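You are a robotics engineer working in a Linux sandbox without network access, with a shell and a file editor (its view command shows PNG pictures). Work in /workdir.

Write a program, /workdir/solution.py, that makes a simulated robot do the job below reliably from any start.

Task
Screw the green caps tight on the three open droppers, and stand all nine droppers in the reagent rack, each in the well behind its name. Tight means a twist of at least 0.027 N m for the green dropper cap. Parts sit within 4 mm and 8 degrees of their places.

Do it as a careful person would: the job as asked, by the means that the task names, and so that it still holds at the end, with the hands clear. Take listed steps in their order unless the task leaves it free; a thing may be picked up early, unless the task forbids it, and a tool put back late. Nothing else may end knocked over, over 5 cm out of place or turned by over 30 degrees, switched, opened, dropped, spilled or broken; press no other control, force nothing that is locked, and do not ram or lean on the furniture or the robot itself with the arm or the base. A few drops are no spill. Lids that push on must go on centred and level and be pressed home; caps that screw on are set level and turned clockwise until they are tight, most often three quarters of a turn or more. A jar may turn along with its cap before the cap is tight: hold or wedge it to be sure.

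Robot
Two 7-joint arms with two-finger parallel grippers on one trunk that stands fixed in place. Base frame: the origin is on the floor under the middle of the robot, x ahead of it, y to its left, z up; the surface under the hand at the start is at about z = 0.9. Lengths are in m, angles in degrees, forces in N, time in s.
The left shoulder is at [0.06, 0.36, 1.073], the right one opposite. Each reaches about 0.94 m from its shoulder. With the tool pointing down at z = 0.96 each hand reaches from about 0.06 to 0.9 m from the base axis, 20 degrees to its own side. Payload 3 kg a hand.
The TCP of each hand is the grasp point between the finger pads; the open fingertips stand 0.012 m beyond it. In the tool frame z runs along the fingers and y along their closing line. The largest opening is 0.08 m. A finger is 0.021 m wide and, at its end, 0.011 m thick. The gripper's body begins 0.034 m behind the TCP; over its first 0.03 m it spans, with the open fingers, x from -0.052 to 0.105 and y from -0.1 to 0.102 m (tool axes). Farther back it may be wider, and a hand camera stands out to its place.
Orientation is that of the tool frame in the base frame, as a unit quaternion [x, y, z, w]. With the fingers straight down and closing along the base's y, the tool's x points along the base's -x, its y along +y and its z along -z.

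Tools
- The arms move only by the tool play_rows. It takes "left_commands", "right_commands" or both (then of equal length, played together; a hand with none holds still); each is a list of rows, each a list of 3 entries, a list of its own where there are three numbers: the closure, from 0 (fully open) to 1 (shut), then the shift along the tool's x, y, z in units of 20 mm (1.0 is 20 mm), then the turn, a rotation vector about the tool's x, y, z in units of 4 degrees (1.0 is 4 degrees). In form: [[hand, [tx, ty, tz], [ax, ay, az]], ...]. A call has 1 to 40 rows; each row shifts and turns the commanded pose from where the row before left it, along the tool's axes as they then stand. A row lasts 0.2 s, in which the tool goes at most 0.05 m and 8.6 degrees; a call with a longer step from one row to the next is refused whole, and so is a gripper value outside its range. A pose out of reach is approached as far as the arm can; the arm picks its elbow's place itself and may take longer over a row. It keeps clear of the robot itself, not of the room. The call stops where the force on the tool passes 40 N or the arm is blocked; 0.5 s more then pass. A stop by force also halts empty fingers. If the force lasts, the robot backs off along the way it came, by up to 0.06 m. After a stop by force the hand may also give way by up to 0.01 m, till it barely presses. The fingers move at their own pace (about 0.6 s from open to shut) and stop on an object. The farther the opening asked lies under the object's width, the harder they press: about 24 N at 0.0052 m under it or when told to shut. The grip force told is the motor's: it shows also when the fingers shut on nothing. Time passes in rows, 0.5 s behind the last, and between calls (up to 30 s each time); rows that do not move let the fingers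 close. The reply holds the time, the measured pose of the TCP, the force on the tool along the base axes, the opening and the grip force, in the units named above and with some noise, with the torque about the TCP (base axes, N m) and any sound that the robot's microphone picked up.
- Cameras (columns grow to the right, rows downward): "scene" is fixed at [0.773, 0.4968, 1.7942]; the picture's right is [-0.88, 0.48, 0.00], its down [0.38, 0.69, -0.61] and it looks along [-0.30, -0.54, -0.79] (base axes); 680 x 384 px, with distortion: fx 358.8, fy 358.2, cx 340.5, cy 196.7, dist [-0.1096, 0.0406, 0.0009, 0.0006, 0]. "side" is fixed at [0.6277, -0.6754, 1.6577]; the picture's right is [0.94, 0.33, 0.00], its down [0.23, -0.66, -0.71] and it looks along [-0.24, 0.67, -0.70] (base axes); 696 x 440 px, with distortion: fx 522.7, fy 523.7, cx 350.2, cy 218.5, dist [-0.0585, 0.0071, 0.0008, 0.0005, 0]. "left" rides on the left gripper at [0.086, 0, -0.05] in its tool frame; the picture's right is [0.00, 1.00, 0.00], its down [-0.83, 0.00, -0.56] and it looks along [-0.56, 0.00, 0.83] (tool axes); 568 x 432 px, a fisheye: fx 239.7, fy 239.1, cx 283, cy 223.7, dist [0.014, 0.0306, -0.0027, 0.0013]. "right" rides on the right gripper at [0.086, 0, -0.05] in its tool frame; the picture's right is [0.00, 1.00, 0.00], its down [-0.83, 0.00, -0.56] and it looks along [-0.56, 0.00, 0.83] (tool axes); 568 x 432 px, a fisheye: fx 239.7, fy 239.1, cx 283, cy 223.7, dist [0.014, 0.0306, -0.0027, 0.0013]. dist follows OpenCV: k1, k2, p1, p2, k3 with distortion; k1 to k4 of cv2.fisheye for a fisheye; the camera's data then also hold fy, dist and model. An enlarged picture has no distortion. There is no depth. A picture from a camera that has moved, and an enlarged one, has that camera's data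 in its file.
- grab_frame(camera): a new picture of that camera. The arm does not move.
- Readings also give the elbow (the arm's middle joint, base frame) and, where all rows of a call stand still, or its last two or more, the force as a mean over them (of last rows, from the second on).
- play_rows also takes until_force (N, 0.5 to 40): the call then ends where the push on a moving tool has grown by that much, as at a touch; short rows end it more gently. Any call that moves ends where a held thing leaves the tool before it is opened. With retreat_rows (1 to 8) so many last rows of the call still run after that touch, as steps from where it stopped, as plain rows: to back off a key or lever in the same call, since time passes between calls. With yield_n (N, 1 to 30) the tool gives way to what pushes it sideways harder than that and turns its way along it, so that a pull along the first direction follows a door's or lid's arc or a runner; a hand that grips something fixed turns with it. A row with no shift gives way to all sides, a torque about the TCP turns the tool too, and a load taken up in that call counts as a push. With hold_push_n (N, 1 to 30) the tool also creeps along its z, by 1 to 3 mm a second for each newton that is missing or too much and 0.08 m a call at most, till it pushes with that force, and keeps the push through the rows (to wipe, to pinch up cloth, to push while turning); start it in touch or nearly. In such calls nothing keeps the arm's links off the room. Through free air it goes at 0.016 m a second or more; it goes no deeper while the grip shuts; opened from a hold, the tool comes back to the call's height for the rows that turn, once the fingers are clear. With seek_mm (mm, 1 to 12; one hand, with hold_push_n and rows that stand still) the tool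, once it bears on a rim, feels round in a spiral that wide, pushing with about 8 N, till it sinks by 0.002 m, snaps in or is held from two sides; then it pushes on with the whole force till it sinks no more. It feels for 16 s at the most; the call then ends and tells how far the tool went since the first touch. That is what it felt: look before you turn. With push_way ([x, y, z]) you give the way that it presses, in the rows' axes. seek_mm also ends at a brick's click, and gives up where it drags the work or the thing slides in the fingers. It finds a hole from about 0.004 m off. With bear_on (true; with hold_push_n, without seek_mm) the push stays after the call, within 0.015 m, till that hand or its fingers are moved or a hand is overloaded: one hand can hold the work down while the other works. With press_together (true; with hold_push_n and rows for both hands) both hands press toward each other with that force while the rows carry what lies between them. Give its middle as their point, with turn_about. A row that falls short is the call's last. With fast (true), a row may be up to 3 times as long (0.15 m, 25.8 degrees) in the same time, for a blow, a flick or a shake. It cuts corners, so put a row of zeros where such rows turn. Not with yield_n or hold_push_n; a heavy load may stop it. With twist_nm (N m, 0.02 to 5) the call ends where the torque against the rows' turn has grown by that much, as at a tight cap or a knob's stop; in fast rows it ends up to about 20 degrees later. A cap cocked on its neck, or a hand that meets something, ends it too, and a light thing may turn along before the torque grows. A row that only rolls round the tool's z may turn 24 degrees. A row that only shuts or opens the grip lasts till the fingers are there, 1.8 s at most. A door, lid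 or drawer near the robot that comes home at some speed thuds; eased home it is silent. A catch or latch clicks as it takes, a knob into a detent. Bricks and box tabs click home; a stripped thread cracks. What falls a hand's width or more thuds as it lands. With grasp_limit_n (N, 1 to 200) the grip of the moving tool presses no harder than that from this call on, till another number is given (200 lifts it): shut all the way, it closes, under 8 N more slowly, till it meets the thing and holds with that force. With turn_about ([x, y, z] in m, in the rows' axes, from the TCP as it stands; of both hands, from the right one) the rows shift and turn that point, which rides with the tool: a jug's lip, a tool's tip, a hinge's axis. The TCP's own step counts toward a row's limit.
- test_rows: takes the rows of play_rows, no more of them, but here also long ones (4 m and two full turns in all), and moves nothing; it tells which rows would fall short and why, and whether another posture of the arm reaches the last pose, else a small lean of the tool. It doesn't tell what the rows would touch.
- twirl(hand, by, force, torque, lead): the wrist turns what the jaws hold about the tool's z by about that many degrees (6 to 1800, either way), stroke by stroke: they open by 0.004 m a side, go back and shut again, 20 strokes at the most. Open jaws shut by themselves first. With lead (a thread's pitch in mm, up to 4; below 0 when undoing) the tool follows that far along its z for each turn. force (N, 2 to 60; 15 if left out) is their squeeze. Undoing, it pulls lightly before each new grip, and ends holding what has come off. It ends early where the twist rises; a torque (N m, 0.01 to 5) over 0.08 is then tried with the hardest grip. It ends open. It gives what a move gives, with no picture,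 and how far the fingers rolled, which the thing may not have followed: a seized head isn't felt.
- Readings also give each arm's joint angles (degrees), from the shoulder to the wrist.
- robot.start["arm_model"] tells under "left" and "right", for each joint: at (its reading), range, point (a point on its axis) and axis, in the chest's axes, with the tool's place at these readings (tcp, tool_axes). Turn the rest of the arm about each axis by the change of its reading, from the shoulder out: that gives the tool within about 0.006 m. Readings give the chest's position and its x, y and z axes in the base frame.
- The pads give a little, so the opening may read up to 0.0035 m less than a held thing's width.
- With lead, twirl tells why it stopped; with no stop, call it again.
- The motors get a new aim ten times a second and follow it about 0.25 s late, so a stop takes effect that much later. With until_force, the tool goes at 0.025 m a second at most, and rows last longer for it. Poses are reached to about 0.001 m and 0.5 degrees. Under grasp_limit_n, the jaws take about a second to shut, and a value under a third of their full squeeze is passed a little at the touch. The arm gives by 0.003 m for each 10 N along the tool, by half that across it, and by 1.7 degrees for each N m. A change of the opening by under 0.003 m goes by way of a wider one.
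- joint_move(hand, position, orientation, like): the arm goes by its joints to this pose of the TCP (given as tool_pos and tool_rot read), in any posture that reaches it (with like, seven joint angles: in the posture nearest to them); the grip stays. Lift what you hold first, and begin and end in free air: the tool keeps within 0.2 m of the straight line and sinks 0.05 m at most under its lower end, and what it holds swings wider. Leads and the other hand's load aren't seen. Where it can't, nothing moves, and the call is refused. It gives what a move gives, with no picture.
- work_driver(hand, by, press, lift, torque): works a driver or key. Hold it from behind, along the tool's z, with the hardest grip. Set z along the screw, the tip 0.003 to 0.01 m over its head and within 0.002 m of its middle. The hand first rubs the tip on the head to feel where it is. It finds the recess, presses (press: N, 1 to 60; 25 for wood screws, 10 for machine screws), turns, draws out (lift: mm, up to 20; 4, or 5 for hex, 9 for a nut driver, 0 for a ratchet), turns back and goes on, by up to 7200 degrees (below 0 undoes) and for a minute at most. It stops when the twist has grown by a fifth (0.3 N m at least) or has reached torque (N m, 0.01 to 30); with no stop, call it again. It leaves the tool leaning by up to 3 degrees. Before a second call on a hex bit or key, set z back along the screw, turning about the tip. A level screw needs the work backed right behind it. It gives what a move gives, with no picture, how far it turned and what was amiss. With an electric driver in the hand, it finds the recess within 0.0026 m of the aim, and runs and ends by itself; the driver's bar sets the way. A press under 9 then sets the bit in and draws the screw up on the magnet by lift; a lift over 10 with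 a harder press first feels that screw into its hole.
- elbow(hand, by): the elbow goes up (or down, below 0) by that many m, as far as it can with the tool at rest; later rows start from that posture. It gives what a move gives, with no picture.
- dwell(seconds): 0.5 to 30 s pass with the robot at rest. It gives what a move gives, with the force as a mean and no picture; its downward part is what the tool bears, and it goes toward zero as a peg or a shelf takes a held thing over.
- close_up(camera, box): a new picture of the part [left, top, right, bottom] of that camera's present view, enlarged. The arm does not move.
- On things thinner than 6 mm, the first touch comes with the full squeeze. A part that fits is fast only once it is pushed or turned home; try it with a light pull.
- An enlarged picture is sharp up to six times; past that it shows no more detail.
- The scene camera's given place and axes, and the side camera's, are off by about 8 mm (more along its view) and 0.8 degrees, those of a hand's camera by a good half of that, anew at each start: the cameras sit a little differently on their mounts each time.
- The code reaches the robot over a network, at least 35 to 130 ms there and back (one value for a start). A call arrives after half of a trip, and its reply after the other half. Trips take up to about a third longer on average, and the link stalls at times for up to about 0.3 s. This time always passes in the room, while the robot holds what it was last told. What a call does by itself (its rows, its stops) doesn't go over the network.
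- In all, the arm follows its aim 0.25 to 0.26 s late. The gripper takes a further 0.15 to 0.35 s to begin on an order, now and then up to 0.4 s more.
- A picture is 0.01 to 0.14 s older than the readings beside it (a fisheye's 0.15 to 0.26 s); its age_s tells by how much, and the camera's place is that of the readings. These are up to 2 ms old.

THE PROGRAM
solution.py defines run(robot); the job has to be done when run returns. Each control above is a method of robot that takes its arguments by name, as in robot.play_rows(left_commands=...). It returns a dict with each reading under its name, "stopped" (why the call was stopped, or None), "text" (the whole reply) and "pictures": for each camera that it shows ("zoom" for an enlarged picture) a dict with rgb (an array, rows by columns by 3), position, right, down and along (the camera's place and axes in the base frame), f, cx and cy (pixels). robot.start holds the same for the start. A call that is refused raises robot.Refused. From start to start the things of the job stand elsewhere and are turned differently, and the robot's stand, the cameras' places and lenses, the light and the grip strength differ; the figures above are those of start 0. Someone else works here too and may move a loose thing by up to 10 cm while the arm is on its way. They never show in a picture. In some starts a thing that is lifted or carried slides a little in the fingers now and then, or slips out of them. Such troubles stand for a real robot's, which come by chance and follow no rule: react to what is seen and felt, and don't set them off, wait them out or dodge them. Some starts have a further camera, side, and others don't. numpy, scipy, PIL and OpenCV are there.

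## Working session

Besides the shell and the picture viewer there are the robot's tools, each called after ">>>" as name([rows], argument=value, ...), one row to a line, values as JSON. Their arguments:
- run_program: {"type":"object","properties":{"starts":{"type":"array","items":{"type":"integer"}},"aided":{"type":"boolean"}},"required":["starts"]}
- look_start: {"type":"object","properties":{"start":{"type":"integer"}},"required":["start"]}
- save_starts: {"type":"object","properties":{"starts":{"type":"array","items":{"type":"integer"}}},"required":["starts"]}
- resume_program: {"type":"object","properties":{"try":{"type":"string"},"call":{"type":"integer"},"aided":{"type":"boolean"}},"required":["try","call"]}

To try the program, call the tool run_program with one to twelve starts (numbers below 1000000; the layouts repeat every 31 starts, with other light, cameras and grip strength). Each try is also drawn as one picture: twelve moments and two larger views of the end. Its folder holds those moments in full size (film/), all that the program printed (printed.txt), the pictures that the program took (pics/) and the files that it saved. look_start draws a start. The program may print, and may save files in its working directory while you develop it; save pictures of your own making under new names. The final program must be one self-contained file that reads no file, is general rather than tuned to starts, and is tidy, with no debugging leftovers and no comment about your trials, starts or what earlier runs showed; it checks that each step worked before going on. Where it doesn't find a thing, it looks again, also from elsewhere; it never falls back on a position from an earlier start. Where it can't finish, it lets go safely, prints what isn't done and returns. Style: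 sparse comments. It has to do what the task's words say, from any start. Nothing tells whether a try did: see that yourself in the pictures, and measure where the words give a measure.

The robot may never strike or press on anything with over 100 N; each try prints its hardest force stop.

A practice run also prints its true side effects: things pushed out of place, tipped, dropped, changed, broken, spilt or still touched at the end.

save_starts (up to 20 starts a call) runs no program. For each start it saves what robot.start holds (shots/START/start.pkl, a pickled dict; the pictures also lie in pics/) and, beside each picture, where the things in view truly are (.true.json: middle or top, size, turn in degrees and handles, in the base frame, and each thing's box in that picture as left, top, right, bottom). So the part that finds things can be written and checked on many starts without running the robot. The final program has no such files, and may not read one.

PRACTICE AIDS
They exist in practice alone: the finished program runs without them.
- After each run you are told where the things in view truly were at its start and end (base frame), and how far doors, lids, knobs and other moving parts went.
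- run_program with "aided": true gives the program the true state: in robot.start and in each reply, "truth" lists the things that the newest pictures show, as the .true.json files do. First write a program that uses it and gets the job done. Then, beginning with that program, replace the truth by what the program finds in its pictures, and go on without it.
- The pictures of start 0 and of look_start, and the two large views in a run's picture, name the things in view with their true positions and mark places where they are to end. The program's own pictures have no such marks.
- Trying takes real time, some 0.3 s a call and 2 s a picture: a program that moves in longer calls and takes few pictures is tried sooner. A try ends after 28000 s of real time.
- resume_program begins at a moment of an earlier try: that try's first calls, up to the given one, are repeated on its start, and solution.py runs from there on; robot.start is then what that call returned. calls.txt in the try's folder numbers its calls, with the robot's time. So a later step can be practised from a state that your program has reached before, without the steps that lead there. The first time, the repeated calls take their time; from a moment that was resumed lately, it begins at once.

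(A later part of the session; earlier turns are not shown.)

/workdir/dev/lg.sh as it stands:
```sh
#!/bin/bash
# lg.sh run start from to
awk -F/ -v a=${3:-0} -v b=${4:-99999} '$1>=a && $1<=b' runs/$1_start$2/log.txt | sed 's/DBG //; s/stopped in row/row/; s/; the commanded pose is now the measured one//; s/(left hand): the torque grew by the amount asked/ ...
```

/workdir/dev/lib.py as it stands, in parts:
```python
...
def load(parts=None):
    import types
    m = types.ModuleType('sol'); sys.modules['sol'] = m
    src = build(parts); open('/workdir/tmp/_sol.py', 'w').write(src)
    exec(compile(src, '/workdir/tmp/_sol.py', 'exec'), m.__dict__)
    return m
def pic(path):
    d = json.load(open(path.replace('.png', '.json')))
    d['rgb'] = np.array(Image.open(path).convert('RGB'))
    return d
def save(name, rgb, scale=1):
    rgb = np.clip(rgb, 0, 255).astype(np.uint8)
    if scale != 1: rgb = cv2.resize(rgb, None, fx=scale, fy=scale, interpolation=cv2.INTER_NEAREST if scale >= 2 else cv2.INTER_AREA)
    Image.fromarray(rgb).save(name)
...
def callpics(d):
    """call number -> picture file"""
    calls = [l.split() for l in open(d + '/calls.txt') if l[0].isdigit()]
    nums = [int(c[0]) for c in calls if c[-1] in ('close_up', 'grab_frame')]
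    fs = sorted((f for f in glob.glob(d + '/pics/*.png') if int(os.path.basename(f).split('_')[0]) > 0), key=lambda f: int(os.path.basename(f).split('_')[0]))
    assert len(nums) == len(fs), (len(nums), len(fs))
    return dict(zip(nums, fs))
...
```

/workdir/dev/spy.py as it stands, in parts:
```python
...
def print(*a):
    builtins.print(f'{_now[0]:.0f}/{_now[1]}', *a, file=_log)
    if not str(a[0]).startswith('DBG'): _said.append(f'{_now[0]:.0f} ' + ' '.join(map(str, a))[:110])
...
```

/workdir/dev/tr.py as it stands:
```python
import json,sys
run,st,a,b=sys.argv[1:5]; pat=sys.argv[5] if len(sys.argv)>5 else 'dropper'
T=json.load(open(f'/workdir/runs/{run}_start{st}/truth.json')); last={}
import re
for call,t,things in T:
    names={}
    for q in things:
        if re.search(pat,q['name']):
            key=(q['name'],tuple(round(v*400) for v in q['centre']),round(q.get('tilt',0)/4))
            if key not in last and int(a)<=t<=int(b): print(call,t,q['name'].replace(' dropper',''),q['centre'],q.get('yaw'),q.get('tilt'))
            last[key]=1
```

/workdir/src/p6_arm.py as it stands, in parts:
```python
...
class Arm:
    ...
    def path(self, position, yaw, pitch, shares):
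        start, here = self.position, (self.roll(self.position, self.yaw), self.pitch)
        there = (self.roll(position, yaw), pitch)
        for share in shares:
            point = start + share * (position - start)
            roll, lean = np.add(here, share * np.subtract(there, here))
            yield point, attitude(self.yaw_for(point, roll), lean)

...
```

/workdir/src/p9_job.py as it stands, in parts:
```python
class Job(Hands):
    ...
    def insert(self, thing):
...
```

>>> run_program(starts=[54,26,13,5,45,31], aided=true)

```text
start 54: the program ran to its end; ended at 1799 s after 875 calls; force stops 0; side effects: dropper dpd buffer cap was dropped, not set down; dropper phenol red cap was dropped, not set down; dropper dpd indicator cap was dropped, not set down; picture: runs/026_start54/film.png
truly, at the start (base frame, m): thiosulfate dropper middle [0.577, 0.245, 0.94], turned -42.0 degrees; alkalinity dye dropper middle [0.652, 0.08, 0.941], turned -70.0 degrees; acid titrant dropper middle [0.64, 0.0, 0.941], turned -85.0 degrees; dpd buffer dropper middle [0.607, -0.208, 0.94], turned -53.0 degrees; dpd dye dropper middle [0.55, -0.266, 0.94], turned -70.0 degrees; phenol red dropper middle [0.619, -0.117, 0.94], turned -102.0 degrees; calcium buffer dropper middle [0.756, -0.107, 0.94], turned -62.0 degrees; calcium dye dropper middle [0.736, -0.21, 0.94], turned -120.0 degrees; edta titrant dropper middle [0.675, -0.175, 0.94], turned -141.0 degrees; green dropper cap middle [0.815, 0.065, 0.913], turned -76.0 degrees; green dropper cap middle [0.825, 0.003, 0.913], turned -98.0 degrees; green dropper cap middle [0.737, 0.026, 0.913], turned -91.0 degrees; yellow dropper cap middle [0.55, -0.266, 0.971], turned -70.0 degrees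; photometer vial middle [0.54, -0.37, 0.936], turned -90.0 degrees; yellow dropper cap middle [0.607, -0.208, 0.971], turned -53.0 degrees; pH comparator middle [0.572, 0.344, 0.947], turned -82.0 degrees
truly, at the end (base frame, m): thiosulfate dropper middle [0.557, 0.227, 0.941], turned -42.0 degrees; alkalinity dye dropper middle [0.652, 0.08, 0.941], turned -70.0 degrees; acid titrant dropper middle [0.64, 0.0, 0.941], turned -85.0 degrees; dpd buffer dropper middle [0.587, -0.321, 0.913], turned 5.0 degrees; dpd dye dropper middle [0.541, -0.276, 0.94], turned -70.0 degrees; phenol red dropper middle [0.462, -0.206, 0.94], turned -101.0 degrees; calcium buffer dropper middle [0.41, -0.247, 0.947], turned -100.0 degrees; calcium dye dropper middle [0.409, -0.36, 0.947], turned -121.0 degrees; edta titrant dropper middle [0.41, -0.303, 0.947], turned -96.0 degrees; green dropper cap middle [0.461, 0.145, 0.913], turned -133.0 degrees; green dropper cap middle [0.825, 0.003, 0.913], turned -98.0 degrees; green dropper cap middle [0.737, 0.026, 0.913], turned -91.0 degrees; blue dropper cap middle [0.409, -0.36, 0.978], turned -121.0 degrees; sample cup middle [0.53, 0.5, 0.939], turned -90.0 degrees; blue dropper cap middle [0.41, -0.303, 0.978], turned -96.0 degrees; photometer vial middle [0.53, -0.44, 0.936], turned -90.0 degrees
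truly, parts that move: photometer lid turns from 0 (shut) to 88 (open) degrees: 0 at the start, 0 to 0 on the way, 0 at the end; zero button slides from 0 (shut) to 3 (open) mm: -0 at the start, -0 to -0 on the way, -0 at the end; power button slides from 0 (shut) to 3 (open) mm: -0 at the start, -0 to -0 on the way, -0 at the end
1799 capX open1 capp1 cappX capp1 | real 3747 cpu 912

start 26: the program ran to its end; ended at 722 s after 381 calls; force stops 0; side effects: dropper phenol red cap was dropped, not set down; picture: runs/026_start26/film.png
truly, at the start (base frame, m): thiosulfate dropper middle [0.651, 0.25, 0.941], turned -45.0 degrees; alkalinity dye dropper middle [0.662, 0.195, 0.941], turned 174.0 degrees; acid titrant dropper middle [0.64, 0.1, 0.941], turned -85.0 degrees; dpd buffer dropper middle [0.517, -0.158, 0.94], turned 23.0 degrees; dpd dye dropper middle [0.611, -0.16, 0.94], turned -117.0 degrees; phenol red dropper middle [0.66, -0.015, 0.94], turned -85.0 degrees; calcium buffer dropper middle [0.768, -0.022, 0.94], turned -119.0 degrees; calcium dye dropper middle [0.792, -0.24, 0.94], turned 100.0 degrees; edta titrant dropper middle [0.773, -0.134, 0.94], turned -105.0 degrees; green dropper cap middle [0.627, 0.353, 0.913], turned -56.0 degrees; green dropper cap middle [0.818, 0.08, 0.913], turned -20.0 degrees; green dropper cap middle [0.848, 0.022, 0.913], turned -117.0 degrees; yellow dropper cap middle [0.611, -0.16, 0.971], turned -117.0 degrees; yellow dropper cap middle [0.517, -0.158, 0.971], turned 23.0 degrees; photometer vial middle [0.54, -0.27, 0.936], turned -90.0 degrees; photometer lid middle [0.751, -0.36, 0.991], turned to 0.0 degrees (shut 0.0, open 88.0)
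truly, at the end (base frame, m): thiosulfate dropper middle [0.651, 0.25, 0.941], turned -45.0 degrees; alkalinity dye dropper middle [0.662, 0.195, 0.941], turned 174.0 degrees; acid titrant dropper middle [0.524, 0.124, 0.941], turned -84.0 degrees; dpd buffer dropper middle [0.506, -0.173, 0.94], turned 23.0 degrees; dpd dye dropper middle [0.409, -0.317, 0.947], turned -169.0 degrees; phenol red dropper middle [0.463, -0.115, 0.94], turned -85.0 degrees; calcium buffer dropper middle [0.768, -0.022, 0.94], turned -119.0 degrees; calcium dye dropper middle [0.41, -0.147, 0.947], turned 55.0 degrees; edta titrant dropper middle [0.409, -0.203, 0.947], turned -60.0 degrees; green dropper cap middle [0.627, 0.353, 0.913], turned -56.0 degrees; green dropper cap middle [0.46, 0.14, 0.913], turned -10.0 degrees; green dropper cap middle [0.848, 0.022, 0.913], turned -117.0 degrees; sample cup middle [0.53, 0.6, 0.939], turned -90.0 degrees; yellow dropper cap middle [0.409, -0.317, 0.978], turned -169.0 degrees; pool sample bottle cap middle [0.67, 0.58, 1.023], turned -84.0 degrees; spare paper towel middle [0.34, -0.73, 0.9]
truly, parts that move: photometer lid turns from 0 (shut) to 88 (open) degrees: 0 at the start, 0 to 0 on the way, 0 at the end; zero button slides from 0 (shut) to 3 (open) mm: -0 at the start, -0 to -0 on the way, -0 at the end; power button slides from 0 (shut) to 3 (open) mm: -0 at the start, -0 to -0 on the way, -0 at the end; read button slides from 0 (shut) to 3 (open) mm: -0 at the start, -0 to -0 on the way, -0 at the end
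722 cap2 open1 capp1 capp1 capp1 | real 1754 cpu 305

start 13: the program crashed; ended at 939 s after 459 calls; force stops 0; side effects: dropper phenol red cap was dropped, not set down; picture: runs/026_start13/film.png
truly, at the start (base frame, m): thiosulfate dropper middle [0.786, 0.178, 0.94], turned -86.0 degrees; alkalinity dye dropper middle [0.701, 0.229, 0.941], turned -82.0 degrees; acid titrant dropper middle [0.691, 0.132, 0.941], turned 132.0 degrees; dpd buffer dropper middle [0.677, 0.034, 0.94], turned -49.0 degrees; dpd dye dropper middle [0.686, -0.133, 0.94], turned -51.0 degrees; phenol red dropper middle [0.618, -0.073, 0.94], turned -76.0 degrees; calcium buffer dropper middle [0.766, 0.008, 0.94], turned -83.0 degrees; calcium dye dropper middle [0.772, -0.041, 0.94], turned 53.0 degrees; edta titrant dropper middle [0.802, -0.182, 0.94], turned 171.0 degrees; green dropper cap middle [0.854, 0.268, 0.913], turned -66.0 degrees; green dropper cap middle [0.839, 0.174, 0.913], turned 108.0 degrees; green dropper cap middle [0.831, 0.101, 0.913], turned -80.0 degrees; red dropper cap middle [0.618, -0.073, 0.971], turned -76.0 degrees; yellow dropper cap middle [0.686, -0.133, 0.971], turned -51.0 degrees; photometer vial middle [0.59, -0.22, 0.936], turned -90.0 degrees; paper towel middle [0.645, 0.23, 0.9]
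truly, at the end (base frame, m): thiosulfate dropper middle [0.786, 0.178, 0.94], turned -86.0 degrees; alkalinity dye dropper middle [0.538, 0.169, 0.967], turned -80.0 degrees; acid titrant dropper middle [0.691, 0.132, 0.941], turned 132.0 degrees; dpd buffer dropper middle [0.46, -0.325, 0.947], turned -146.0 degrees; dpd dye dropper middle [0.46, -0.268, 0.947], turned -36.0 degrees; phenol red dropper middle [0.4, -0.164, 0.943], turned -59.0 degrees; calcium buffer dropper middle [0.766, 0.008, 0.94], turned -83.0 degrees; calcium dye dropper middle [0.772, -0.041, 0.94], turned 53.0 degrees; edta titrant dropper middle [0.459, -0.097, 0.947], turned 119.0 degrees; green dropper cap middle [0.532, 0.167, 0.913], turned -65.0 degrees; green dropper cap middle [0.839, 0.174, 0.913], turned 108.0 degrees; green dropper cap middle [0.831, 0.101, 0.913], turned -80.0 degrees; yellow dropper cap middle [0.46, -0.325, 0.978], turned -146.0 degrees; yellow dropper cap middle [0.46, -0.268, 0.978], turned -36.0 degrees; photometer vial middle [0.58, -0.29, 0.936], turned -90.0 degrees; reagent rack middle [0.418, -0.21, 0.915], turned -90.0 degrees
truly, parts that move: power button slides from 0 (shut) to 3 (open) mm: -0 at the start, -0 to -0 on the way, -0 at the end; zero button slides from 0 (shut) to 3 (open) mm: -0 at the start, -0 to -0 on the way, -0 at the end; read button slides from 0 (shut) to 3 (open) mm: -0 at the start, -0 to -0 on the way, -0 at the end; photometer lid turns from 0 (shut) to 88 (open) degrees: 0 at the start, 0 to 0 on the way, 0 at the end
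872 RESULT capped ok 1 38 | real 2227 cpu 523
Traceback (most recent call last):
  File "solution.py", line 1812, in run
    try: _run(robot)
         ~~~~^^^^^^^
  File "solution.py", line 1766, in run
    t = pool[rng.integers(min(len(pool), 3))]
             ~~~~~~~~~~~~^^^^^^^^^^^^^^^^^^^
  File "numpy/random/_generator.pyx", line 677, in numpy.random._generator.Generator.integers
  File "numpy/random/_bounded_integers.pyx", line 1334, in numpy.random._bounded_integers._rand_int64
ValueError: high <= 0

start 5: the program ran to its end; ended at 927 s after 453 calls; force stops 0; side effects: dropper dpd buffer cap was dropped, not set down; dropper phenol red cap was dropped, not set down; picture: runs/026_start5/film.png
truly, at the start (base frame, m): thiosulfate dropper middle [0.525, 0.346, 0.94], turned -80.0 degrees; alkalinity dye dropper middle [0.668, 0.177, 0.941], turned 2.0 degrees; acid titrant dropper middle [0.641, 0.099, 0.941], turned -83.0 degrees; dpd buffer dropper middle [0.664, -0.067, 0.94], turned 3.0 degrees; dpd dye dropper middle [0.569, -0.221, 0.94], turned -125.0 degrees; phenol red dropper middle [0.659, 0.0, 0.94], turned -114.0 degrees; calcium buffer dropper middle [0.779, -0.043, 0.94], turned -73.0 degrees; calcium dye dropper middle [0.633, -0.202, 0.94], turned -120.0 degrees; edta titrant dropper middle [0.649, -0.256, 0.94], turned -169.0 degrees; green dropper cap middle [0.828, 0.191, 0.913], turned 144.0 degrees; green dropper cap middle [0.78, 0.13, 0.913], turned -91.0 degrees; green dropper cap middle [0.761, 0.018, 0.913], turned -59.0 degrees; yellow dropper cap middle [0.569, -0.221, 0.971], turned -125.0 degrees; blue dropper cap middle [0.633, -0.202, 0.971], turned -120.0 degrees; blue dropper cap middle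 [0.649, -0.256, 0.971], turned -169.0 degrees; photometer vial middle [0.54, -0.27, 0.936], turned -90.0 degrees
truly, at the end (base frame, m): thiosulfate dropper middle [0.549, 0.319, 0.941], turned -81.0 degrees; alkalinity dye dropper middle [0.668, 0.177, 0.941], turned 2.0 degrees; acid titrant dropper middle [0.641, 0.099, 0.941], turned -83.0 degrees; dpd buffer dropper middle [0.425, 0.268, 0.94], turned 161.0 degrees; dpd dye dropper middle [0.569, -0.221, 0.94], turned -125.0 degrees; phenol red dropper middle [0.348, -0.175, 0.947], turned -95.0 degrees; calcium buffer dropper middle [0.779, -0.043, 0.94], turned -73.0 degrees; calcium dye dropper middle [0.409, -0.203, 0.947], turned -60.0 degrees; edta titrant dropper middle [0.41, -0.145, 0.947], turned 64.0 degrees; green dropper cap middle [0.828, 0.191, 0.913], turned 144.0 degrees; green dropper cap middle [0.458, 0.139, 0.913], turned -24.0 degrees; green dropper cap middle [0.761, 0.018, 0.913], turned -59.0 degrees; sample cup middle [0.53, 0.6, 0.939], turned -90.0 degrees; pool sample bottle cap middle [0.67, 0.58, 1.023], turned -84.0 degrees; spare paper towel middle [0.34, -0.73, 0.9]; pH comparator middle [0.572, 0.444, 0.947], turned -82.0 degrees
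truly, parts that move: zero button slides from 0 (shut) to 3 (open) mm: -0 at the start, -0 to -0 on the way, -0 at the end; power button slides from 0 (shut) to 3 (open) mm: -0 at the start, -0 to -0 on the way, -0 at the end; photometer lid turns from 0 (shut) to 88 (open) degrees: 0 at the start, 0 to 0 on the way, 0 at the end; read button slides from 0 (shut) to 3 (open) mm: -0 at the start, -0 to -0 on the way, -0 at the end; top left test bench drawer slides from 0 (shut) to 655 (open) mm: 0 at the start, 0 to 0 on the way, 0 at the end
927 cap2 open1 capp1 capp2 capp2 | real 2098 cpu 417

start 45: the program ran to its end; ended at 857 s after 441 calls; force stops 0; side effects: dropper phenol red cap was dropped, not set down; picture: runs/026_start45/film.png
truly, at the start (base frame, m): thiosulfate dropper middle [0.568, 0.447, 0.94], turned -93.0 degrees; alkalinity dye dropper middle [0.702, 0.28, 0.941], turned -70.0 degrees; acid titrant dropper middle [0.69, 0.2, 0.941], turned -85.0 degrees; dpd buffer dropper middle [0.754, -0.003, 0.94], turned -110.0 degrees; dpd dye dropper middle [0.655, -0.071, 0.94], turned -92.0 degrees; phenol red dropper middle [0.699, 0.081, 0.94], turned -78.0 degrees; calcium buffer dropper middle [0.766, 0.057, 0.94], turned -82.0 degrees; calcium dye dropper middle [0.704, 0.018, 0.94], turned -78.0 degrees; edta titrant dropper middle [0.674, -0.147, 0.94], turned -83.0 degrees; green dropper cap middle [0.861, 0.33, 0.913], turned -169.0 degrees; green dropper cap middle [0.801, 0.256, 0.913], turned -69.0 degrees; green dropper cap middle [0.76, 0.101, 0.913], turned 87.0 degrees; yellow dropper cap middle [0.655, -0.071, 0.971], turned -92.0 degrees; chlorine comparator middle [0.578, 0.054, 0.947], turned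 -96.0 degrees; photometer vial middle [0.59, -0.17, 0.936], turned -90.0 degrees; blue dropper cap middle [0.674, -0.147, 0.971], turned -83.0 degrees
truly, at the end (base frame, m): thiosulfate dropper middle [0.568, 0.447, 0.94], turned -93.0 degrees; alkalinity dye dropper middle [0.684, 0.267, 0.941], turned -69.0 degrees; acid titrant dropper middle [0.69, 0.2, 0.941], turned -85.0 degrees; dpd buffer dropper middle [0.754, -0.003, 0.94], turned -110.0 degrees; dpd dye dropper middle [0.46, -0.217, 0.947], turned -152.0 degrees; phenol red dropper middle [0.459, 0.139, 0.94], turned -124.0 degrees; calcium buffer dropper middle [0.766, 0.057, 0.94], turned -82.0 degrees; calcium dye dropper middle [0.46, -0.104, 0.947], turned -3.0 degrees; edta titrant dropper middle [0.459, -0.046, 0.947], turned -159.0 degrees; green dropper cap middle [0.595, 0.204, 0.914], turned -165.0 degrees; green dropper cap middle [0.801, 0.256, 0.913], turned -69.0 degrees; green dropper cap middle [0.76, 0.101, 0.913], turned 87.0 degrees; spare paper towel middle [0.39, -0.63, 0.9]; pH comparator middle [0.622, 0.544, 0.947], turned -82.0 degrees; sample cup middle [0.58, 0.7, 0.939], turned -90.0 degrees; tablet tub middle [0.61, -0.68, 0.93], turned -90.0 degrees
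truly, parts that move: read button slides from 0 (shut) to 3 (open) mm: -0 at the start, -0 to -0 on the way, -0 at the end; power button slides from 0 (shut) to 3 (open) mm: -0 at the start, -0 to -0 on the way, -0 at the end; photometer lid turns from 0 (shut) to 88 (open) degrees: 0 at the start, 0 to 0 on the way, 0 at the end; zero button slides from 0 (shut) to 3 (open) mm: -0 at the start, -0 to -0 on the way, -0 at the end
857 cap1 open1 capp1 capp2 capp2 | real 1924 cpu 367

start 31: the program ran to its end; ended at 1515 s after 748 calls; force stops 0; side effects: dropper dpd indicator cap was dropped, not set down; picture: runs/026_start31/film.png
truly, at the start (base frame, m): thiosulfate dropper middle [0.659, 0.276, 0.941], turned -76.0 degrees; alkalinity dye dropper middle [0.652, 0.18, 0.941], turned -70.0 degrees; acid titrant dropper middle [0.778, 0.026, 0.94], turned -51.0 degrees; dpd buffer dropper middle [0.547, -0.194, 0.94], turned 129.0 degrees; dpd dye dropper middle [0.608, -0.095, 0.94], turned -114.0 degrees; phenol red dropper middle [0.685, -0.147, 0.94], turned -87.0 degrees; calcium buffer dropper middle [0.642, 0.015, 0.94], turned -106.0 degrees; calcium dye dropper middle [0.652, -0.035, 0.94], turned -81.0 degrees; edta titrant dropper middle [0.68, -0.209, 0.94], turned -70.0 degrees; green dropper cap middle [0.784, 0.197, 0.913], turned -106.0 degrees; green dropper cap middle [0.731, 0.109, 0.913], turned -113.0 degrees; green dropper cap middle [0.809, 0.095, 0.913], turned -72.0 degrees; yellow dropper cap middle [0.547, -0.194, 0.971], turned 129.0 degrees; photometer vial middle [0.54, -0.27, 0.936], turned -90.0 degrees; photometer vial middle [0.53, -0.34, 0.936], turned -90.0 degrees; blue dropper cap middle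 [0.68, -0.209, 0.971], turned -70.0 degrees
truly, at the end (base frame, m): thiosulfate dropper middle [0.461, 0.141, 0.94], turned -99.0 degrees; alkalinity dye dropper middle [0.42, 0.201, 0.94], turned 102.0 degrees; acid titrant dropper middle [0.779, 0.026, 0.94], turned -51.0 degrees; dpd buffer dropper middle [0.547, -0.194, 0.94], turned 129.0 degrees; dpd dye dropper middle [0.425, 0.026, 0.94], turned 18.0 degrees; phenol red dropper middle [0.659, -0.05, 0.94], turned 27.0 degrees; calcium buffer dropper middle [0.409, -0.204, 0.947], turned -24.0 degrees; calcium dye dropper middle [0.409, -0.26, 0.947], turned 174.0 degrees; edta titrant dropper middle [0.41, -0.146, 0.947], turned -115.0 degrees; green dropper cap middle [0.424, 0.271, 0.913], turned -38.0 degrees; green dropper cap middle [0.731, 0.109, 0.913], turned -113.0 degrees; green dropper cap middle [0.809, 0.095, 0.913], turned -72.0 degrees; sample cup middle [0.53, 0.6, 0.939], turned -90.0 degrees; pool sample bottle cap middle [0.67, 0.58, 1.023], turned -84.0 degrees; spare paper towel middle [0.34, -0.73, 0.9]; pH comparator middle [0.572, 0.444, 0.947], turned -82.0 degrees
truly, parts that move: zero button slides from 0 (shut) to 3 (open) mm: -0 at the start, -0 to -0 on the way, -0 at the end; power button slides from 0 (shut) to 3 (open) mm: -0 at the start, -0 to -0 on the way, -0 at the end; photometer lid turns from 0 (shut) to 88 (open) degrees: 0 at the start, 0 to 0 on the way, 0 at the end; read button slides from 0 (shut) to 3 (open) mm: -0 at the start, -0 to -0 on the way, -0 at the end
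1515 cap2 open1 capp2 capp2 capp6 | real 3128 cpu 614
```

```bash
cd /workdir; cat > dev/rec.sh <<'E'
#!/bin/bash
# rec.sh run start from to : recovery view
bash dev/lg.sh $1 $2 ${3:-0} ${4:-99999} 2000 | grep -vE "racked |stray |fallen |settle|survey begins|register|insert |  tilt|calib|heard| read | side " | python3 -c "
import sys,re
for l in sys.stdin:
    l=l.rstrip()
    if ' survey [' in l:
        items=re.findall(r\"'([^']*\([^']*)'\",l); l=l.split()[0]+' survey n=%d '%len(items)+'; '.join(i for i in items if '[' in i)
    print(re.sub(r' +',' ',l)[:${5:-150}])
"
E
bash dev/rec.sh 026 54 40 1500 | head -90
```

```text
53/30 survey n=12 
53/30 grasp g.cap at (0.816, 0.065) left -7.5 18.0 0.018 0.0 0.008 [0. 0. 1.] [-38. 3.]
90/34 inspect g.cap at (0.815, 0.066) [-0.5 0.2 0. ] 0.53 1.0
104/41 width 0.0203 [ 0.8 -0.4 0.4]
110/43 INJECTED DROP g.cap at (0.815, 0.065) 0.84
151/76 survey n=12 g.cap at (0.515, 0.131) 0.86 [-0.98 0.19 0. ]
185/79 examine g.cap at (0.516, 0.130) 169 169 0.61 0.22 0.8888888888888888
185/79 grasp g.cap at (0.516, 0.130) left -11.064 -40.0 0.018 0.0 -0.002 [ 0.98 -0.19 -0. ] [ 50. -27.]
195/84 inspect g.cap at (0.515, 0.131) [-0.3 0.9 0. ] 0.51 1.0
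201/87 width 0.0199 [ 0.2 -0.4 0.5]
210/92 held g.cap at (0.462, 0.139) slide -0.2 0.73 0.0199
214/94 set down True [0.4573 0.1402 0.904 ] [ 0.33 -0.09 0.94] -15 30
254/127 survey n=12 g.cap at (0.455, 0.142) 0.88 [-0. -0. -1.]
254/127 grasp g.cap at (0.455, 0.142) left -60.0 -50.0 0.024 0.0 -0.021 [-0. -0. -1.] [-10. -17.]
290/131 inspect g.cap at (0.456, 0.140) [ 1.5 -2.2 0. ] 0.5 1.0
296/135 width 0.0201 [-0.4 0.8 0.4]
296/135 Looking again: there is no free place for the g.cap at (0.457, 0.140).
346/171 survey n=12 g.cap at (0.456, 0.143) 0.87 [-0. -0. -1.]
346/171 grasp g.cap at (0.456, 0.143) left -60.0 -50.0 0.024 0.0 -0.021 [-0. -0. -1.] [ -8. -18.]
382/175 inspect g.cap at (0.456, 0.143) [-0.2 0.2 0. ] 0.5 1.0
388/179 width 0.0201 [0.8 0. 0.5]
388/179 Looking again: there is no free place for the g.cap at (0.456, 0.143).
439/215 survey n=12 g.cap at (0.457, 0.143) 0.91 [-0. -0. -1.]
439/215 grasp g.cap at (0.457, 0.143) left -60.0 -50.0 0.024 0.0 -0.021 [-0. -0. -1.] [ -6. -19.]
475/219 inspect g.cap at (0.458, 0.141) [ 1.2 -2.6 0. ] 0.51 1.0
481/223 width 0.0203 [-0. 0.5 -0.2]
481/223 Looking again: there is no free place for the g.cap at (0.458, 0.141).
531/259 survey n=12 g.cap at (0.457, 0.143) 0.88 [-0. -0. -1.]
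531/259 grasp g.cap at (0.457, 0.143) left -60.0 -50.0 0.024 0.0 -0.021 [-0. -0. -1.] [ -7. -19.]
567/263 inspect g.cap at (0.457, 0.144) [0.1 0.5 0. ] 0.54 1.0
574/268 width 0.0199 [ 0.2 -0.2 0.2]
574/268 Looking again: there is no free place for the g.cap at (0.457, 0.144).
627/304 survey n=12 g.cap at (0.458, 0.144) 0.90 [-0. -0. -1.]
627/304 grasp g.cap at (0.458, 0.144) left -60.0 -50.0 0.024 0.0 -0.021 [-0. -0. -1.] [ -7. -19.]
663/308 inspect g.cap at (0.459, 0.141) [ 1.2 -2.6 0. ] 0.49 1.0
671/314 width 0.0199 [0.3 0.1 0.7]
671/314 Looking again: there is no free place for the g.cap at (0.459, 0.141).
726/350 survey n=12 g.cap at (0.459, 0.144) 0.91 [-0. -0. -1.]
726/350 grasp g.cap at (0.459, 0.144) left -60.0 -50.0 0.024 0.0 -0.021 [-0. -0. -1.] [ -7. -18.]
762/354 inspect g.cap at (0.460, 0.142) [ 1. -2.7 0. ] 0.5 1.0
769/359 width 0.0201 [ 0. 0.8 -0.3]
769/359 Looking again: there is no free place for the g.cap at (0.460, 0.142).
781/362 RESULT cap FAILED 7 670
781/362 grasp g.open (0.576, 0.246) left -52.5 0.0 0.05 0.0 0.012 [0. 0. 1.] [22. 16.]
798/368 inspect g.open (0.577, 0.246) [ 0.1 -0.4 0. ] 0.41 0.0
803/371 width 0.0252 [ 0.2 -0.2 -1.4]
810/374 INJECTED DROP g.open (0.576, 0.245) 0.0
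851/407 survey n=12 g.cap at (0.460, 0.145) 0.87 [-0. -0. -1.]
851/407 RESULT open ok 1 39
851/407 grasp calcium buffer capped (0.756, -0.107) right 37.5 0.0 0.069 0.0 0.011 [0. 0. 1.] [ -6. -19.]
888/411 inspect calcium buffer capped (0.756, -0.107) [-0.4 0.2 0. ] 0.63 1.0
892/414 width 0.02 [ 1. -0.5 -0.6]
902/419 held calcium buffer capped (0.409, -0.245) slide -0.1 0.68 0.02
918/429 grasp calcium dye capped (0.674, -0.174) right 0.0 0.0 0.069 0.0 0.012 [0. 0. 1.] [18. -0.]
929/435 inspect calcium dye capped (0.674, -0.174) [0.2 0.1 0. ] 0.63 1.0
936/440 width 0.0203 [ 0.6 1. -0.9]
945/445 held calcium dye capped (0.409, -0.302) slide 0.5 0.64 0.0203
954/450 grasp phenol red capped (0.619, -0.117) right 52.5 0.0 0.069 0.0 0.012 [0. 0. 1.] [16. -7.]
966/456 inspect phenol red capped (0.619, -0.117) [ 0.1 -0.1 0. ] 0.74 1.0
972/460 width 0.0201 [0.3 0.4 0.2]
980/463 INJECTED DROP phenol red capped (0.619, -0.117) 0.52
1018/495 survey n=10 g.cap at (0.459, 0.145) 0.91 [-0. -0. -1.]
1018/495 RESULT capped ok 1 37
1018/495 grasp dpd buffer capped (0.607, -0.207) right 7.5 0.0 0.069 0.0 0.011 [0. 0. 1.] [ -7. -19.]
1054/499 inspect dpd buffer capped (0.607, -0.207) [ 0.2 -0.1 0. ] 0.62 1.0
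1059/502 width 0.0203 [-0.7 -0.1 -1. ]
1067/505 INJECTED DROP dpd buffer capped (0.607, -0.207) 0.08
1104/537 survey n=10 yellow capped (0.607, -0.321) 0.62 [ 0.06 -1. 0. ]; g.cap at (0.459, 0.145) 0.92 [-0. -0. -1.]
1104/537 grasp g.cap at (0.459, 0.145) left -60.0 -50.0 0.024 0.0 -0.021 [-0. -0. -1.] [ -7. -18.]
1140/541 inspect g.cap at (0.459, 0.145) [-0.1 0.2 0. ] 0.54 1.0
1148/547 width 0.0199 [-0.4 0.1 -0.7]
1148/547 Looking again: there is no free place for the g.cap at (0.460, 0.145).
1198/583 survey n=10 yellow capped (0.607, -0.321) 0.61 [ 0.06 -1. 0. ]; g.cap at (0.460, 0.145) 0.88 [-0. -0. -1.]
1198/583 grasp yellow capped (0.607, -0.321) right 73.223 15.0 0.045 -20.0 -0.01 [ 0.06 -1. 0. ] [ -6. -19.]
1234/587 inspect yellow capped (0.608, -0.321) [ 0.4 -0.2 0. ] 0.65 1.0
1241/591 Looking again: the right hand was stopped on its way down.
1282/625 survey n=10 yellow capped (0.607, -0.321) 0.61 [ 0.06 -1. 0. ]; g.cap at (0.460, 0.145) 0.91 [-0. -0. -1.]
1282/625 grasp g.cap at (0.460, 0.145) left -60.0 -50.0 0.024 0.0 -0.021 [-0. -0. -1.] [ -6. -19.]
1318/629 inspect g.cap at (0.462, 0.143) [ 1.3 -2.8 0. ] 0.49 1.0
1324/633 width 0.02 [-0. 0.9 0.4]
1324/633 Looking again: there is no free place for the g.cap at (0.462, 0.143).
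1373/669 survey n=10 yellow capped (0.607, -0.321) 0.62 [ 0.06 -1. 0. ]; g.cap at (0.461, 0.146) 0.91 [-0. -0. -1.]
1373/669 grasp yellow capped (0.607, -0.321) right 93.355 5.0 0.03 0.0 -0.024 [ 0.06 -1. 0. ] [ -8. -18.]
1409/673 inspect yellow capped (0.607, -0.321) [-0.2 -0.8 0. ] 0.65 1.0
1417/678 width 0.0248 [ 0.1 0.1 -0. ]
1422/680 left None [0.36 0.56 1.24] [ 0.606 -0.309 1.044]
1422/680 Looking again: a move was stopped: row 7 (right hand): the held thing left the tool.
1462/713 survey n=10 yellow capped (0.588, -0.323) 0.57 [ 0.08 -1. 0. ]; g.cap at (0.461, 0.146) 0.90 [-0. -0. -1.]
1462/713 grasp g.cap at (0.461, 0.146) left -60.0 -50.0 0.024 0.0 -0.021 [-0. -0. -1.] [ -6. -19.]
1498/717 inspect g.cap at (0.463, 0.143) [ 1.6 -2.5 0. ] 0.49 1.0
```

```bash
cd /workdir; python3 dev/tr.py 026 54 100 1800 'green dropper cap|dpd buffer' | head -30; for s in 26 5 13 45; do echo == $s; bash dev/rec.sh 026 $s 40 | grep -E "INJECTED|RESULT|Looking|examine|set down|stroke|touch|after|survey n=[0-9]+ ." | cut -c1-140; done
```

```text
41 103.6 green cap [0.815, 0.065, 0.914] -76.0 0
42 106.4 green cap [0.816, 0.065, 1.061] -76.0 0
43 110.2 green cap [0.515, 0.13, 0.911] -101.0 90
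88 203.9 green cap [0.515, 0.13, 0.985] -101.0 89
89 205.9 green cap [0.514, 0.13, 1.034] -101.0 89
90 208.3 green cap [0.464, 0.138, 1.032] -129.0 160
91 210.3 green cap [0.463, 0.139, 0.945] -129.0 160
93 212.1 green cap [0.463, 0.139, 0.923] -129.0 160
94 214.5 green cap [0.463, 0.139, 0.916] -129.0 160
95 215.7 green cap [0.454, 0.141, 0.913] -131.0 180
135 296.4 green cap [0.456, 0.142, 0.914] -131.0 180
137 303.9 green cap [0.456, 0.142, 0.913] -131.0 180
223 480.8 green cap [0.457, 0.143, 0.914] -131.0 180
225 488.7 green cap [0.457, 0.143, 0.913] -131.0 180
268 574.5 green cap [0.457, 0.144, 0.914] -132.0 180
316 683.2 green cap [0.458, 0.144, 0.913] -132.0 180
359 768.9 green cap [0.459, 0.145, 0.914] -132.0 180
361 780.2 green cap [0.459, 0.145, 0.913] -132.0 180
503 1061.3 dpd buffer [0.606, -0.207, 0.971] -53.0 0
504 1063.5 dpd buffer [0.606, -0.208, 1.054] -53.0 0
505 1066.7 dpd buffer [0.608, -0.319, 0.913] 3.0 90
722 1504.8 dpd buffer [0.587, -0.321, 0.913] 5.0 90
== 26
98/41 INJECTED DROP g.cap at (0.819, 0.080) 0.98
140/74 survey n=12 g.cap at (0.525, 0.149) 0.85 [0.79 0.61 0. ]
172/77 examine g.cap at (0.524, 0.150) 36 38 0.64 0.05 1.0
203/95 set down True [0.4604 0.1399 0.9014] [-0.15 -0.08 0.99] -150 30
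248/129 RESULT cap ok 2 150
299/141 INJECTED DROP g.open (0.641, 0.100) 0.6
338/174 RESULT open ok 1 37
474/240 INJECTED DROP dpd buffer capped (0.516, -0.157) 0.0
511/272 RESULT capped ok 1 36
563/284 INJECTED DROP phenol red capped (0.660, -0.015) 0.6
600/316 RESULT capped ok 1 36
685/349 INJECTED DROP phenol red capped (0.467, -0.113) 0.0
722/381 RESULT capped ok 1 36
== 5
104/40 INJECTED DROP g.cap at (0.780, 0.130) 0.91
143/72 survey n=12 g.cap at (0.476, 0.129) 0.70 [-0.91 0.41 0. ]
177/75 examine g.cap at (0.475, 0.129) 153 156 0.52 0.05 1.0
204/90 set down True [0.4595 0.1398 0.9021] [0.14 0.11 0.98] -142 -50
252/124 RESULT cap ok 2 147
300/134 INJECTED DROP g.open (0.526, 0.345) 0.32
339/166 RESULT open ok 1 37
462/217 INJECTED DROP phenol red capped (0.659, 0.001) 0.0
505/249 RESULT capped ok 1 42
558/261 INJECTED DROP phenol red capped (0.649, -0.005) 0.97
596/293 survey n=10 red capped (0.421, -0.174) 0.58 [ 1. -0.03 0. ]
655/308 set down True [0.4443 0.2554 0.9139] [-0. 0. 1.] -128 -49
697/341 RESULT capped ok 2 138
785/372 INJECTED DROP dpd buffer capped (0.665, -0.067) 0.96
826/404 survey n=9 yellow capped (0.388, -0.346) 0.56 [-0.65 -0.76 0. ]
885/420 set down True [0.4232 0.2686 0.9024] [ 0. -0. 1.] -142 -70
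927/453 RESULT capped ok 2 141
== 13
103/42 INJECTED DROP g.cap at (0.854, 0.269) 0.77
141/74 RESULT cap ok 1 37
196/90 INJECTED DROP g.open (0.700, 0.229) 0.71
235/122 survey n=11 g.open (0.984, -0.102) 0.34 [-0.95 -0.33 0. ]
235/122 Looking again: nothing to be seen or got at.
297/152 survey n=11 g.open (0.987, -0.110) 0.48 [ 0.95 -0.31 0. ]
297/152 Looking again: nothing to be seen or got at.
358/182 survey n=11 g.open (0.958, -0.074) 0.29 [-0.2 -0.98 0. ]
358/182 Looking again: nothing to be seen or got at.
420/212 survey n=11 g.open (0.977, -0.105) 0.53 [ 0.87 -0.5 0. ]
420/212 Looking again: nothing to be seen or got at.
483/242 survey n=11 g.open (0.982, -0.097) 0.48 [ 0.92 -0.39 0. ]
483/242 Looking again: nothing to be seen or got at.
546/272 survey n=11 g.open (0.954, -0.083) 0.36 [-0.02 -1. 0. ]
546/272 Looking again: nothing to be seen or got at.
609/302 survey n=11 g.open (0.973, -0.110) 0.54 [ 0.91 -0.4 0. ]
609/302 Looking again: nothing to be seen or got at.
609/302 RESULT open FAILED 7 411
742/357 INJECTED DROP dpd dye capped (0.676, 0.034) 0.0
780/390 survey n=9 g.open (0.984, -0.025) 0.54 [ 0.71 -0.71 0. ]
780/390 RESULT capped ok 1 37
833/404 INJECTED DROP phenol red capped (0.617, -0.073) 0.75
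872/437 survey n=9 red capped (0.398, -0.166) 0.71 [-0.88 -0.48 0. ]
872/437 RESULT capped ok 1 38
== 45
89/39 INJECTED DROP g.cap at (0.861, 0.330) 0.69
131/71 RESULT cap ok 1 41
181/82 INJECTED DROP g.open (0.703, 0.281) 0.0
223/114 RESULT open ok 1 41
350/169 INJECTED DROP phenol red capped (0.698, 0.081) 0.58
388/201 RESULT capped ok 1 37
438/213 INJECTED DROP phenol red capped (0.506, -0.019) 0.0
476/245 survey n=10 red capped (0.615, -0.036) 0.51 [ 1. -0.04 0. ]
535/261 set down True [0.4613 0.1392 0.9 ] [0. 0. 1.] 82 0
577/282 set down True [0.5051 0.2146 0.8999] [ 0. -0. 1.] 135 -70
618/315 RESULT capped ok 2 178
714/358 INJECTED DROP phenol red capped (0.505, 0.214) 0.96
814/407 set down True [0.4594 0.1388 0.9 ] [0.01 0. 1. ] -68 0
857/441 RESULT capped ok 2 142
```

```bash
cd /workdir; bash dev/rec.sh 026 31 40 | grep -vE "inspect|held" | cut -c1-150 | tail -52
```

```text
415/195 width 0.0199 [ 0. -0.3 0.2]
435/206 grasp calcium dye capped (0.642, 0.015) right -37.5 0.0 0.069 0.0 0.012 [0. 0. 1.] [25. 7.]
452/215 width 0.0202 [-0.1 -0.6 -1. ]
469/224 grasp dpd buffer capped (0.608, -0.095) right 15.0 0.0 0.069 0.0 0.012 [0. 0. 1.] [21. 3.]
485/234 width 0.0201 [ 0.2 -0.1 0.1]
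493/237 INJECTED DROP dpd buffer capped (0.608, -0.095) 0.77
531/269 survey n=10 yellow capped (0.402, -0.331) 0.63 [-0.38 -0.93 0. ]
531/269 grasp yellow capped (0.402, -0.331) right 67.757 25.0 0.069 0.0 0.008 [-0.38 -0.93 0. ] [ -7. -19.]
572/277 width 0.0247 [0.8 0. 0.4]
588/284 set down True [0.4225 0.0265 0.8991] [-0. -0. 1.] 150 -65
630/318 survey n=10 
630/318 RESULT capped ok 2 137
630/318 grasp dpd buffer capped (0.423, 0.027) right 90.0 0.0 0.069 0.0 0.011 [0. 0. 1.] [ -7. -18.]
667/326 width 0.02 [-0.2 -0.8 -0.1]
675/329 INJECTED DROP dpd buffer capped (0.424, 0.027) 0.97
714/361 survey n=10 yellow capped (0.433, -0.456) 0.59 [-0.22 -0.98 0. ]
714/361 grasp yellow capped (0.433, -0.456) right 57.481 20.0 0.045 -20.0 0.001 [-0.22 -0.98 0. ] [ -7. -18.]
758/370 width 0.0248 [ 0.7 -0.2 1.1]
774/377 set down True [0.4248 0.0261 0.9005] [0. 0. 1.] -150 -70
818/411 survey n=10 
818/411 RESULT capped ok 2 142
818/411 grasp edta titrant capped (0.652, -0.034) right 60.0 0.0 0.069 0.0 0.011 [0. 0. 1.] [ -8. -18.]
859/418 width 0.0203 [ 0.5 -0.5 0.1]
876/427 grasp phenol red capped (0.685, -0.147) right -45.0 0.0 0.069 0.0 0.012 [0. 0. 1.] [14. 2.]
891/435 width 0.0202 [-0.6 -0.7 -0.5]
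899/438 INJECTED DROP phenol red capped (0.685, -0.148) 0.0
936/469 survey n=9 red capped (0.659, -0.120) 0.57 [-0.6 0.8 0. ]
936/469 grasp red capped (0.659, -0.120) left 307.1 25.0 0.069 0.0 0.008 [-0.6 0.8 0. ] [ -7. -18.]
977/476 width 0.02 [ 0.8 -0.4 0.2]
991/487 Looking again: the left hand does not reach its place.
1003/498 the left hand does not reach its place
1055/532 survey n=9 red capped (0.623, -0.012) 0.58 [-1. -0.07 0. ]
1055/532 grasp red capped (0.623, -0.012) left -15.833 15.0 0.045 -20.0 -0.01 [-1. -0.07 0. ] [ -7. -19.]
1101/541 width 0.0249 [-0.5 0.4 -0.3]
1123/549 set down True [ 0.6497 -0.0633 0.9136] [-0.5 -0.87 0. ] 60 15
1166/582 survey n=9 red capped (0.640, -0.082) 0.59 [-0.51 -0.86 0. ]
1166/582 grasp red capped (0.640, -0.082) right 19.033 20.0 0.045 -40.0 -0.003 [-0.51 -0.86 0. ] [ -7. -18.]
1214/591 width 0.0251 [ 0.2 0.5 -0.4]
1236/599 set down True [0.6456 0.0118 0.9135] [-0.38 0.93 0. ] -68 20
1278/632 survey n=9 red capped (0.639, 0.028) 0.62 [-0.34 0.94 0. ]; g.open (0.607, 0.189) 0.74 [0.59 0.81 0. ]
1278/632 grasp red capped (0.639, 0.028) left 290.021 15.0 0.069 0.0 0.002 [-0.34 0.94 0. ] [ -7. -18.]
1320/639 width 0.0195 [-0.7 0.6 -0.1]
1334/650 Looking again: the left hand does not reach its place.
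1350/661 the left hand does not reach its place
1405/696 survey n=9 g.open (0.607, 0.189) 0.74 [0.6 0.8 0. ]
1441/699 examine g.open (0.606, 0.188) 54 53 0.51 0.27 0.1111111111111111
1441/699 grasp g.open (0.606, 0.188) left 234.187 30.0 0.05 0.0 0.008 [0.59 0.81 0. ] [-4. 29.]
1457/708 width 0.0246 [ 0.2 0.3 -0.5]
1470/714 set down True [0.4201 0.2014 0.9125] [-0. 0.01 1. ] 45 -60
1515/748 survey n=9 
1515/748 RESULT capped ok 6 615
1515/748 cap2 open1 capp2 capp2 capp6
```

```bash
cd /workdir; bash dev/lg.sh 026 31 975 1010; bash dev/lg.sh 026 31 1320 1352; python3 dev/tr.py 026 31 970 1360 'alkalinity dye|phenol red'; python3 - <<'E'
import pickle,glob
s=pickle.load(open(sorted(glob.glob('shots/*/start.pkl'))[0],'rb'))
import numpy as np
m=s['arm_model']['left']
for k in m: print(k, np.round(m[k],3).tolist())
E
tail -3 runs/026_start31/calls.txt; ls runs/026_start31 runs/026_start31/film | head -30
```

```text
977/476   width 0.02 [ 0.8 -0.4  0.2]
986/481 held red capped (0.659, -0.045) slide -0.4 0.42 0.02
986/481   tilt 0.6 0.47
991/487 settle 0.001 [0.0156 0.0486 0.0029] 63.87
991/487 Looking again: the left hand does not reach its place.
998/492 held red capped (0.639, -0.017) slide 0.8 0.42 0.02
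998/492   tilt 0.5 0.44
1003/498 settle 0.001 [0.0289 0.0259 0.0024] 48.36
1003/498 the left hand does not reach its place
1320/639   width 0.0195 [-0.7  0.6 -0.1]
1329/644 held red capped (0.658, 0.003) slide 0.2 0.5 0.0195
1329/644   tilt 0.4 0.53
1334/650 settle 0.001 [ 0.022  -0.0577  0.0011] 79.75
1334/650 Looking again: the left hand does not reach its place.
1342/655 held red capped (0.641, 0.007) slide 0.1 0.46 0.0195
1342/655   tilt 0.4 0.48
1350/661 settle 0.001 [ 0.0003 -0.0005 -0.0003] 53.99
1350/661 the left hand does not reach its place
477 980.3 phenol red [0.659, -0.122, 1.011] -143.0 90
478 982.5 phenol red [0.659, -0.121, 1.082] -143.0 90
479 984.7 phenol red [0.662, -0.047, 1.063] -56.0 48
480 985.7 phenol red [0.661, -0.045, 1.062] -55.0 47
483 987.6 phenol red [0.659, -0.041, 1.061] -53.0 46
484 988.4 phenol red [0.658, -0.041, 1.06] -52.0 46
486 990.0 phenol red [0.656, -0.038, 1.06] -51.0 45
487 991.0 phenol red [0.655, -0.036, 1.058] -50.0 44
488 992.5 phenol red [0.655, -0.037, 1.058] -50.0 44
489 995.6 phenol red [0.642, -0.028, 1.063] -50.0 44
490 996.8 phenol red [0.641, -0.019, 1.06] -40.0 38
491 997.6 phenol red [0.64, -0.017, 1.058] -39.0 37
493 998.6 phenol red [0.64, -0.015, 1.057] -38.0 36
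494 999.4 phenol red [0.64, -0.014, 1.056] -38.0 36
495 1000.3 phenol red [0.639, -0.012, 1.056] -36.0 35
496 1001.2 phenol red [0.638, -0.011, 1.055] -35.0 34
499 1009.2 phenol red [0.637, -0.01, 0.941] -34.0 34
500 1010.6 phenol red [0.625, -0.012, 0.913] -86.0 90
540 1100.1 phenol red [0.629, -0.014, 0.913] -106.0 90
542 1105.1 phenol red [0.629, -0.014, 0.986] -106.0 90
543 1107.3 phenol red [0.628, -0.014, 1.058] -106.0 90
544 1110.3 phenol red [0.649, -0.067, 1.055] 26.0 5
545 1112.1 phenol red [0.647, -0.069, 0.993] 26.0 5
547 1116.8 phenol red [0.641, -0.08, 0.996] -30.0 90
548 1120.8 phenol red [0.642, -0.079, 0.919] -30.0 90
549 1123.2 phenol red [0.641, -0.079, 0.913] -30.0 90
590 1212.7 phenol red [0.651, -0.079, 0.913] -73.0 90
592 1216.8 phenol red [0.651, -0.08, 0.999] -73.0 90
593 1218.8 phenol red [0.65, -0.08, 1.058] -73.0 90
594 1222.0 phenol red [0.646, 0.012, 1.051] -101.0 2
595 1223.8 phenol red [0.646, 0.013, 1.003] -101.0 2
597 1228.5 phenol red [0.64, 0.026, 1.011] -159.0 90
598 1233.1 alkalinity dye [0.588, 0.17, 0.941] -71.0 2
598 1233.1 phenol red [0.64, 0.027, 0.92] -159.0 90
599 1235.8 alkalinity dye [0.589, 0.17, 0.942] -71.0 5
599 1235.8 phenol red [0.64, 0.026, 0.913] -159.0 90
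601 1239.2 alkalinity dye [0.607, 0.189, 0.914] -36.0 90
640 1323.2 phenol red [0.641, 0.026, 0.942] -160.0 90
641 1325.8 phenol red [0.639, 0.025, 1.08] -160.0 90
642 1328.3 phenol red [0.66, 0.001, 1.063] -58.0 52
643 1329.3 phenol red [0.659, 0.003, 1.06] -55.0 51
645 1330.2 phenol red [0.658, 0.003, 1.06] -54.0 50
646 1331.1 phenol red [0.657, 0.004, 1.06] -54.0 50
648 1332.7 phenol red [0.656, 0.004, 1.058] -52.0 50
652 1339.6 phenol red [0.641, 0.013, 1.062] -51.0 49
653 1341.0 phenol red [0.642, 0.009, 1.061] -41.0 44
654 1342.0 phenol red [0.642, 0.007, 1.056] -37.0 42
656 1343.1 phenol red [0.641, 0.008, 1.055] -36.0 42
657 1344.1 phenol red [0.639, 0.006, 1.054] -33.0 40
658 1344.9 phenol red [0.638, 0.005, 1.053] -31.0 39
659 1346.0 phenol red [0.638, 0.003, 1.052] -26.0 37
660 1346.8 phenol red [0.637, 0.001, 1.051] -23.0 36
661 1350.0 phenol red [0.658, -0.053, 1.052] 27.0 6
662 1356.1 phenol red [0.657, -0.054, 0.942] 27.0 6
663 1357.6 phenol red [0.659, -0.05, 0.94] 27.0 0
at [7.16, -0.36, 5.25, 98.98, 0.03, 81.37, 12.39]
range [[-164.0, 164.0], [-99.0, 99.0], [-164.0, 164.0], [6.0, 174.0], [-164.0, 164.0], [-33.0, 179.0], [-209.0, 119.0]]
point [[0.06, 0.36, 0.0], [0.06, 0.36, 0.0], [0.058, 0.36, 0.316], [0.139, 0.342, 0.316], [0.522, 0.258, 0.34], [0.522, 0.258, 0.34], [0.607, 0.239, 0.234]]
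axis [[0.0, 0.0, -1.0], [0.125, 0.992, 0.0], [0.006, -0.001, -1.0], [0.215, 0.977, 0.001], [-0.966, 0.212, 0.15], [0.215, 0.977, 0.0], [0.0, -0.0, 1.0]]
746 1509.6 s play_rows
747 1512.7 s joint_move
748 1515.2 s joint_move
runs/026_start31:
calls.txt
film
film.png
log.txt
mount.pkl
pics
printed.txt
solution.py
truth.json

runs/026_start31/film:
00_0s.png
01_48s.png
02_105s.png
03_178s.png
04_222s.png
05_334s.png
06_430s.png
07_628s.png
08_787s.png
09_1148s.png
10_1346s.png
11_1515s.pngTraceback (most recent call last):
  File "<stdin>", line 5, in <module>
    return _wrapfunc(a, 'round', decimals=decimals, out=out)
    return _wrapit(obj, method, *args, **kwds)
    result = getattr(arr, method)(*args, **kwds)
numpy._core._exceptions._UFuncOutputCastingError: Cannot cast ufunc 'multiply' output from dtype('float64') to dtype('bool') with casting rule 'same_kind'
```

```bash
cd /workdir; cat > dev/t54.py <<'E'
import sys; sys.path.insert(0,'/workdir/dev')
from lib import *
ims=[]
for d in sorted(glob.glob('runs/026_*')):
    P=callpics(d)
    for l in open(d+'/log.txt'):
        if 'examine green cap' in l or ('inspect green cap' in l and False):
            c=int(l.split()[0].split('/')[1]); print(d,l.strip())
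            ims.append(cv2.resize(pic(P[c])['rgb'],(320,320)))
            c2=min(k for k in P if k>c); ims.append(cv2.resize(pic(P[c2])['rgb'],(320,320)))
while len(ims)%4: ims.append(ims[0]*0)
save('tmp/a.png',np.vstack([np.hstack(ims[i:i+4]) for i in range(0,len(ims),4)]))
E
python3 dev/t54.py; grep -n "test_rows" -r dev/*.py | head -3
```

```text
runs/026_start26 172/77 DBG examine green cap at (0.524, 0.150) 36 38 0.64 0.05 1.0
runs/026_start31 180/76 DBG examine green cap at (0.690, 0.270) 113 293 0.6 0.08 1.0
runs/026_start5 177/75 DBG examine green cap at (0.475, 0.129) 153 156 0.52 0.05 1.0
runs/026_start54 185/79 DBG examine green cap at (0.516, 0.130) 169 169 0.61 0.22 0.8888888888888888
dev/e12.py:8:            r = robot.test_rows(**{arm.hand + '_commands': arm.rows(arm.path(p, yaw, pitch, np.arange(1, n + 1) / n))})
```

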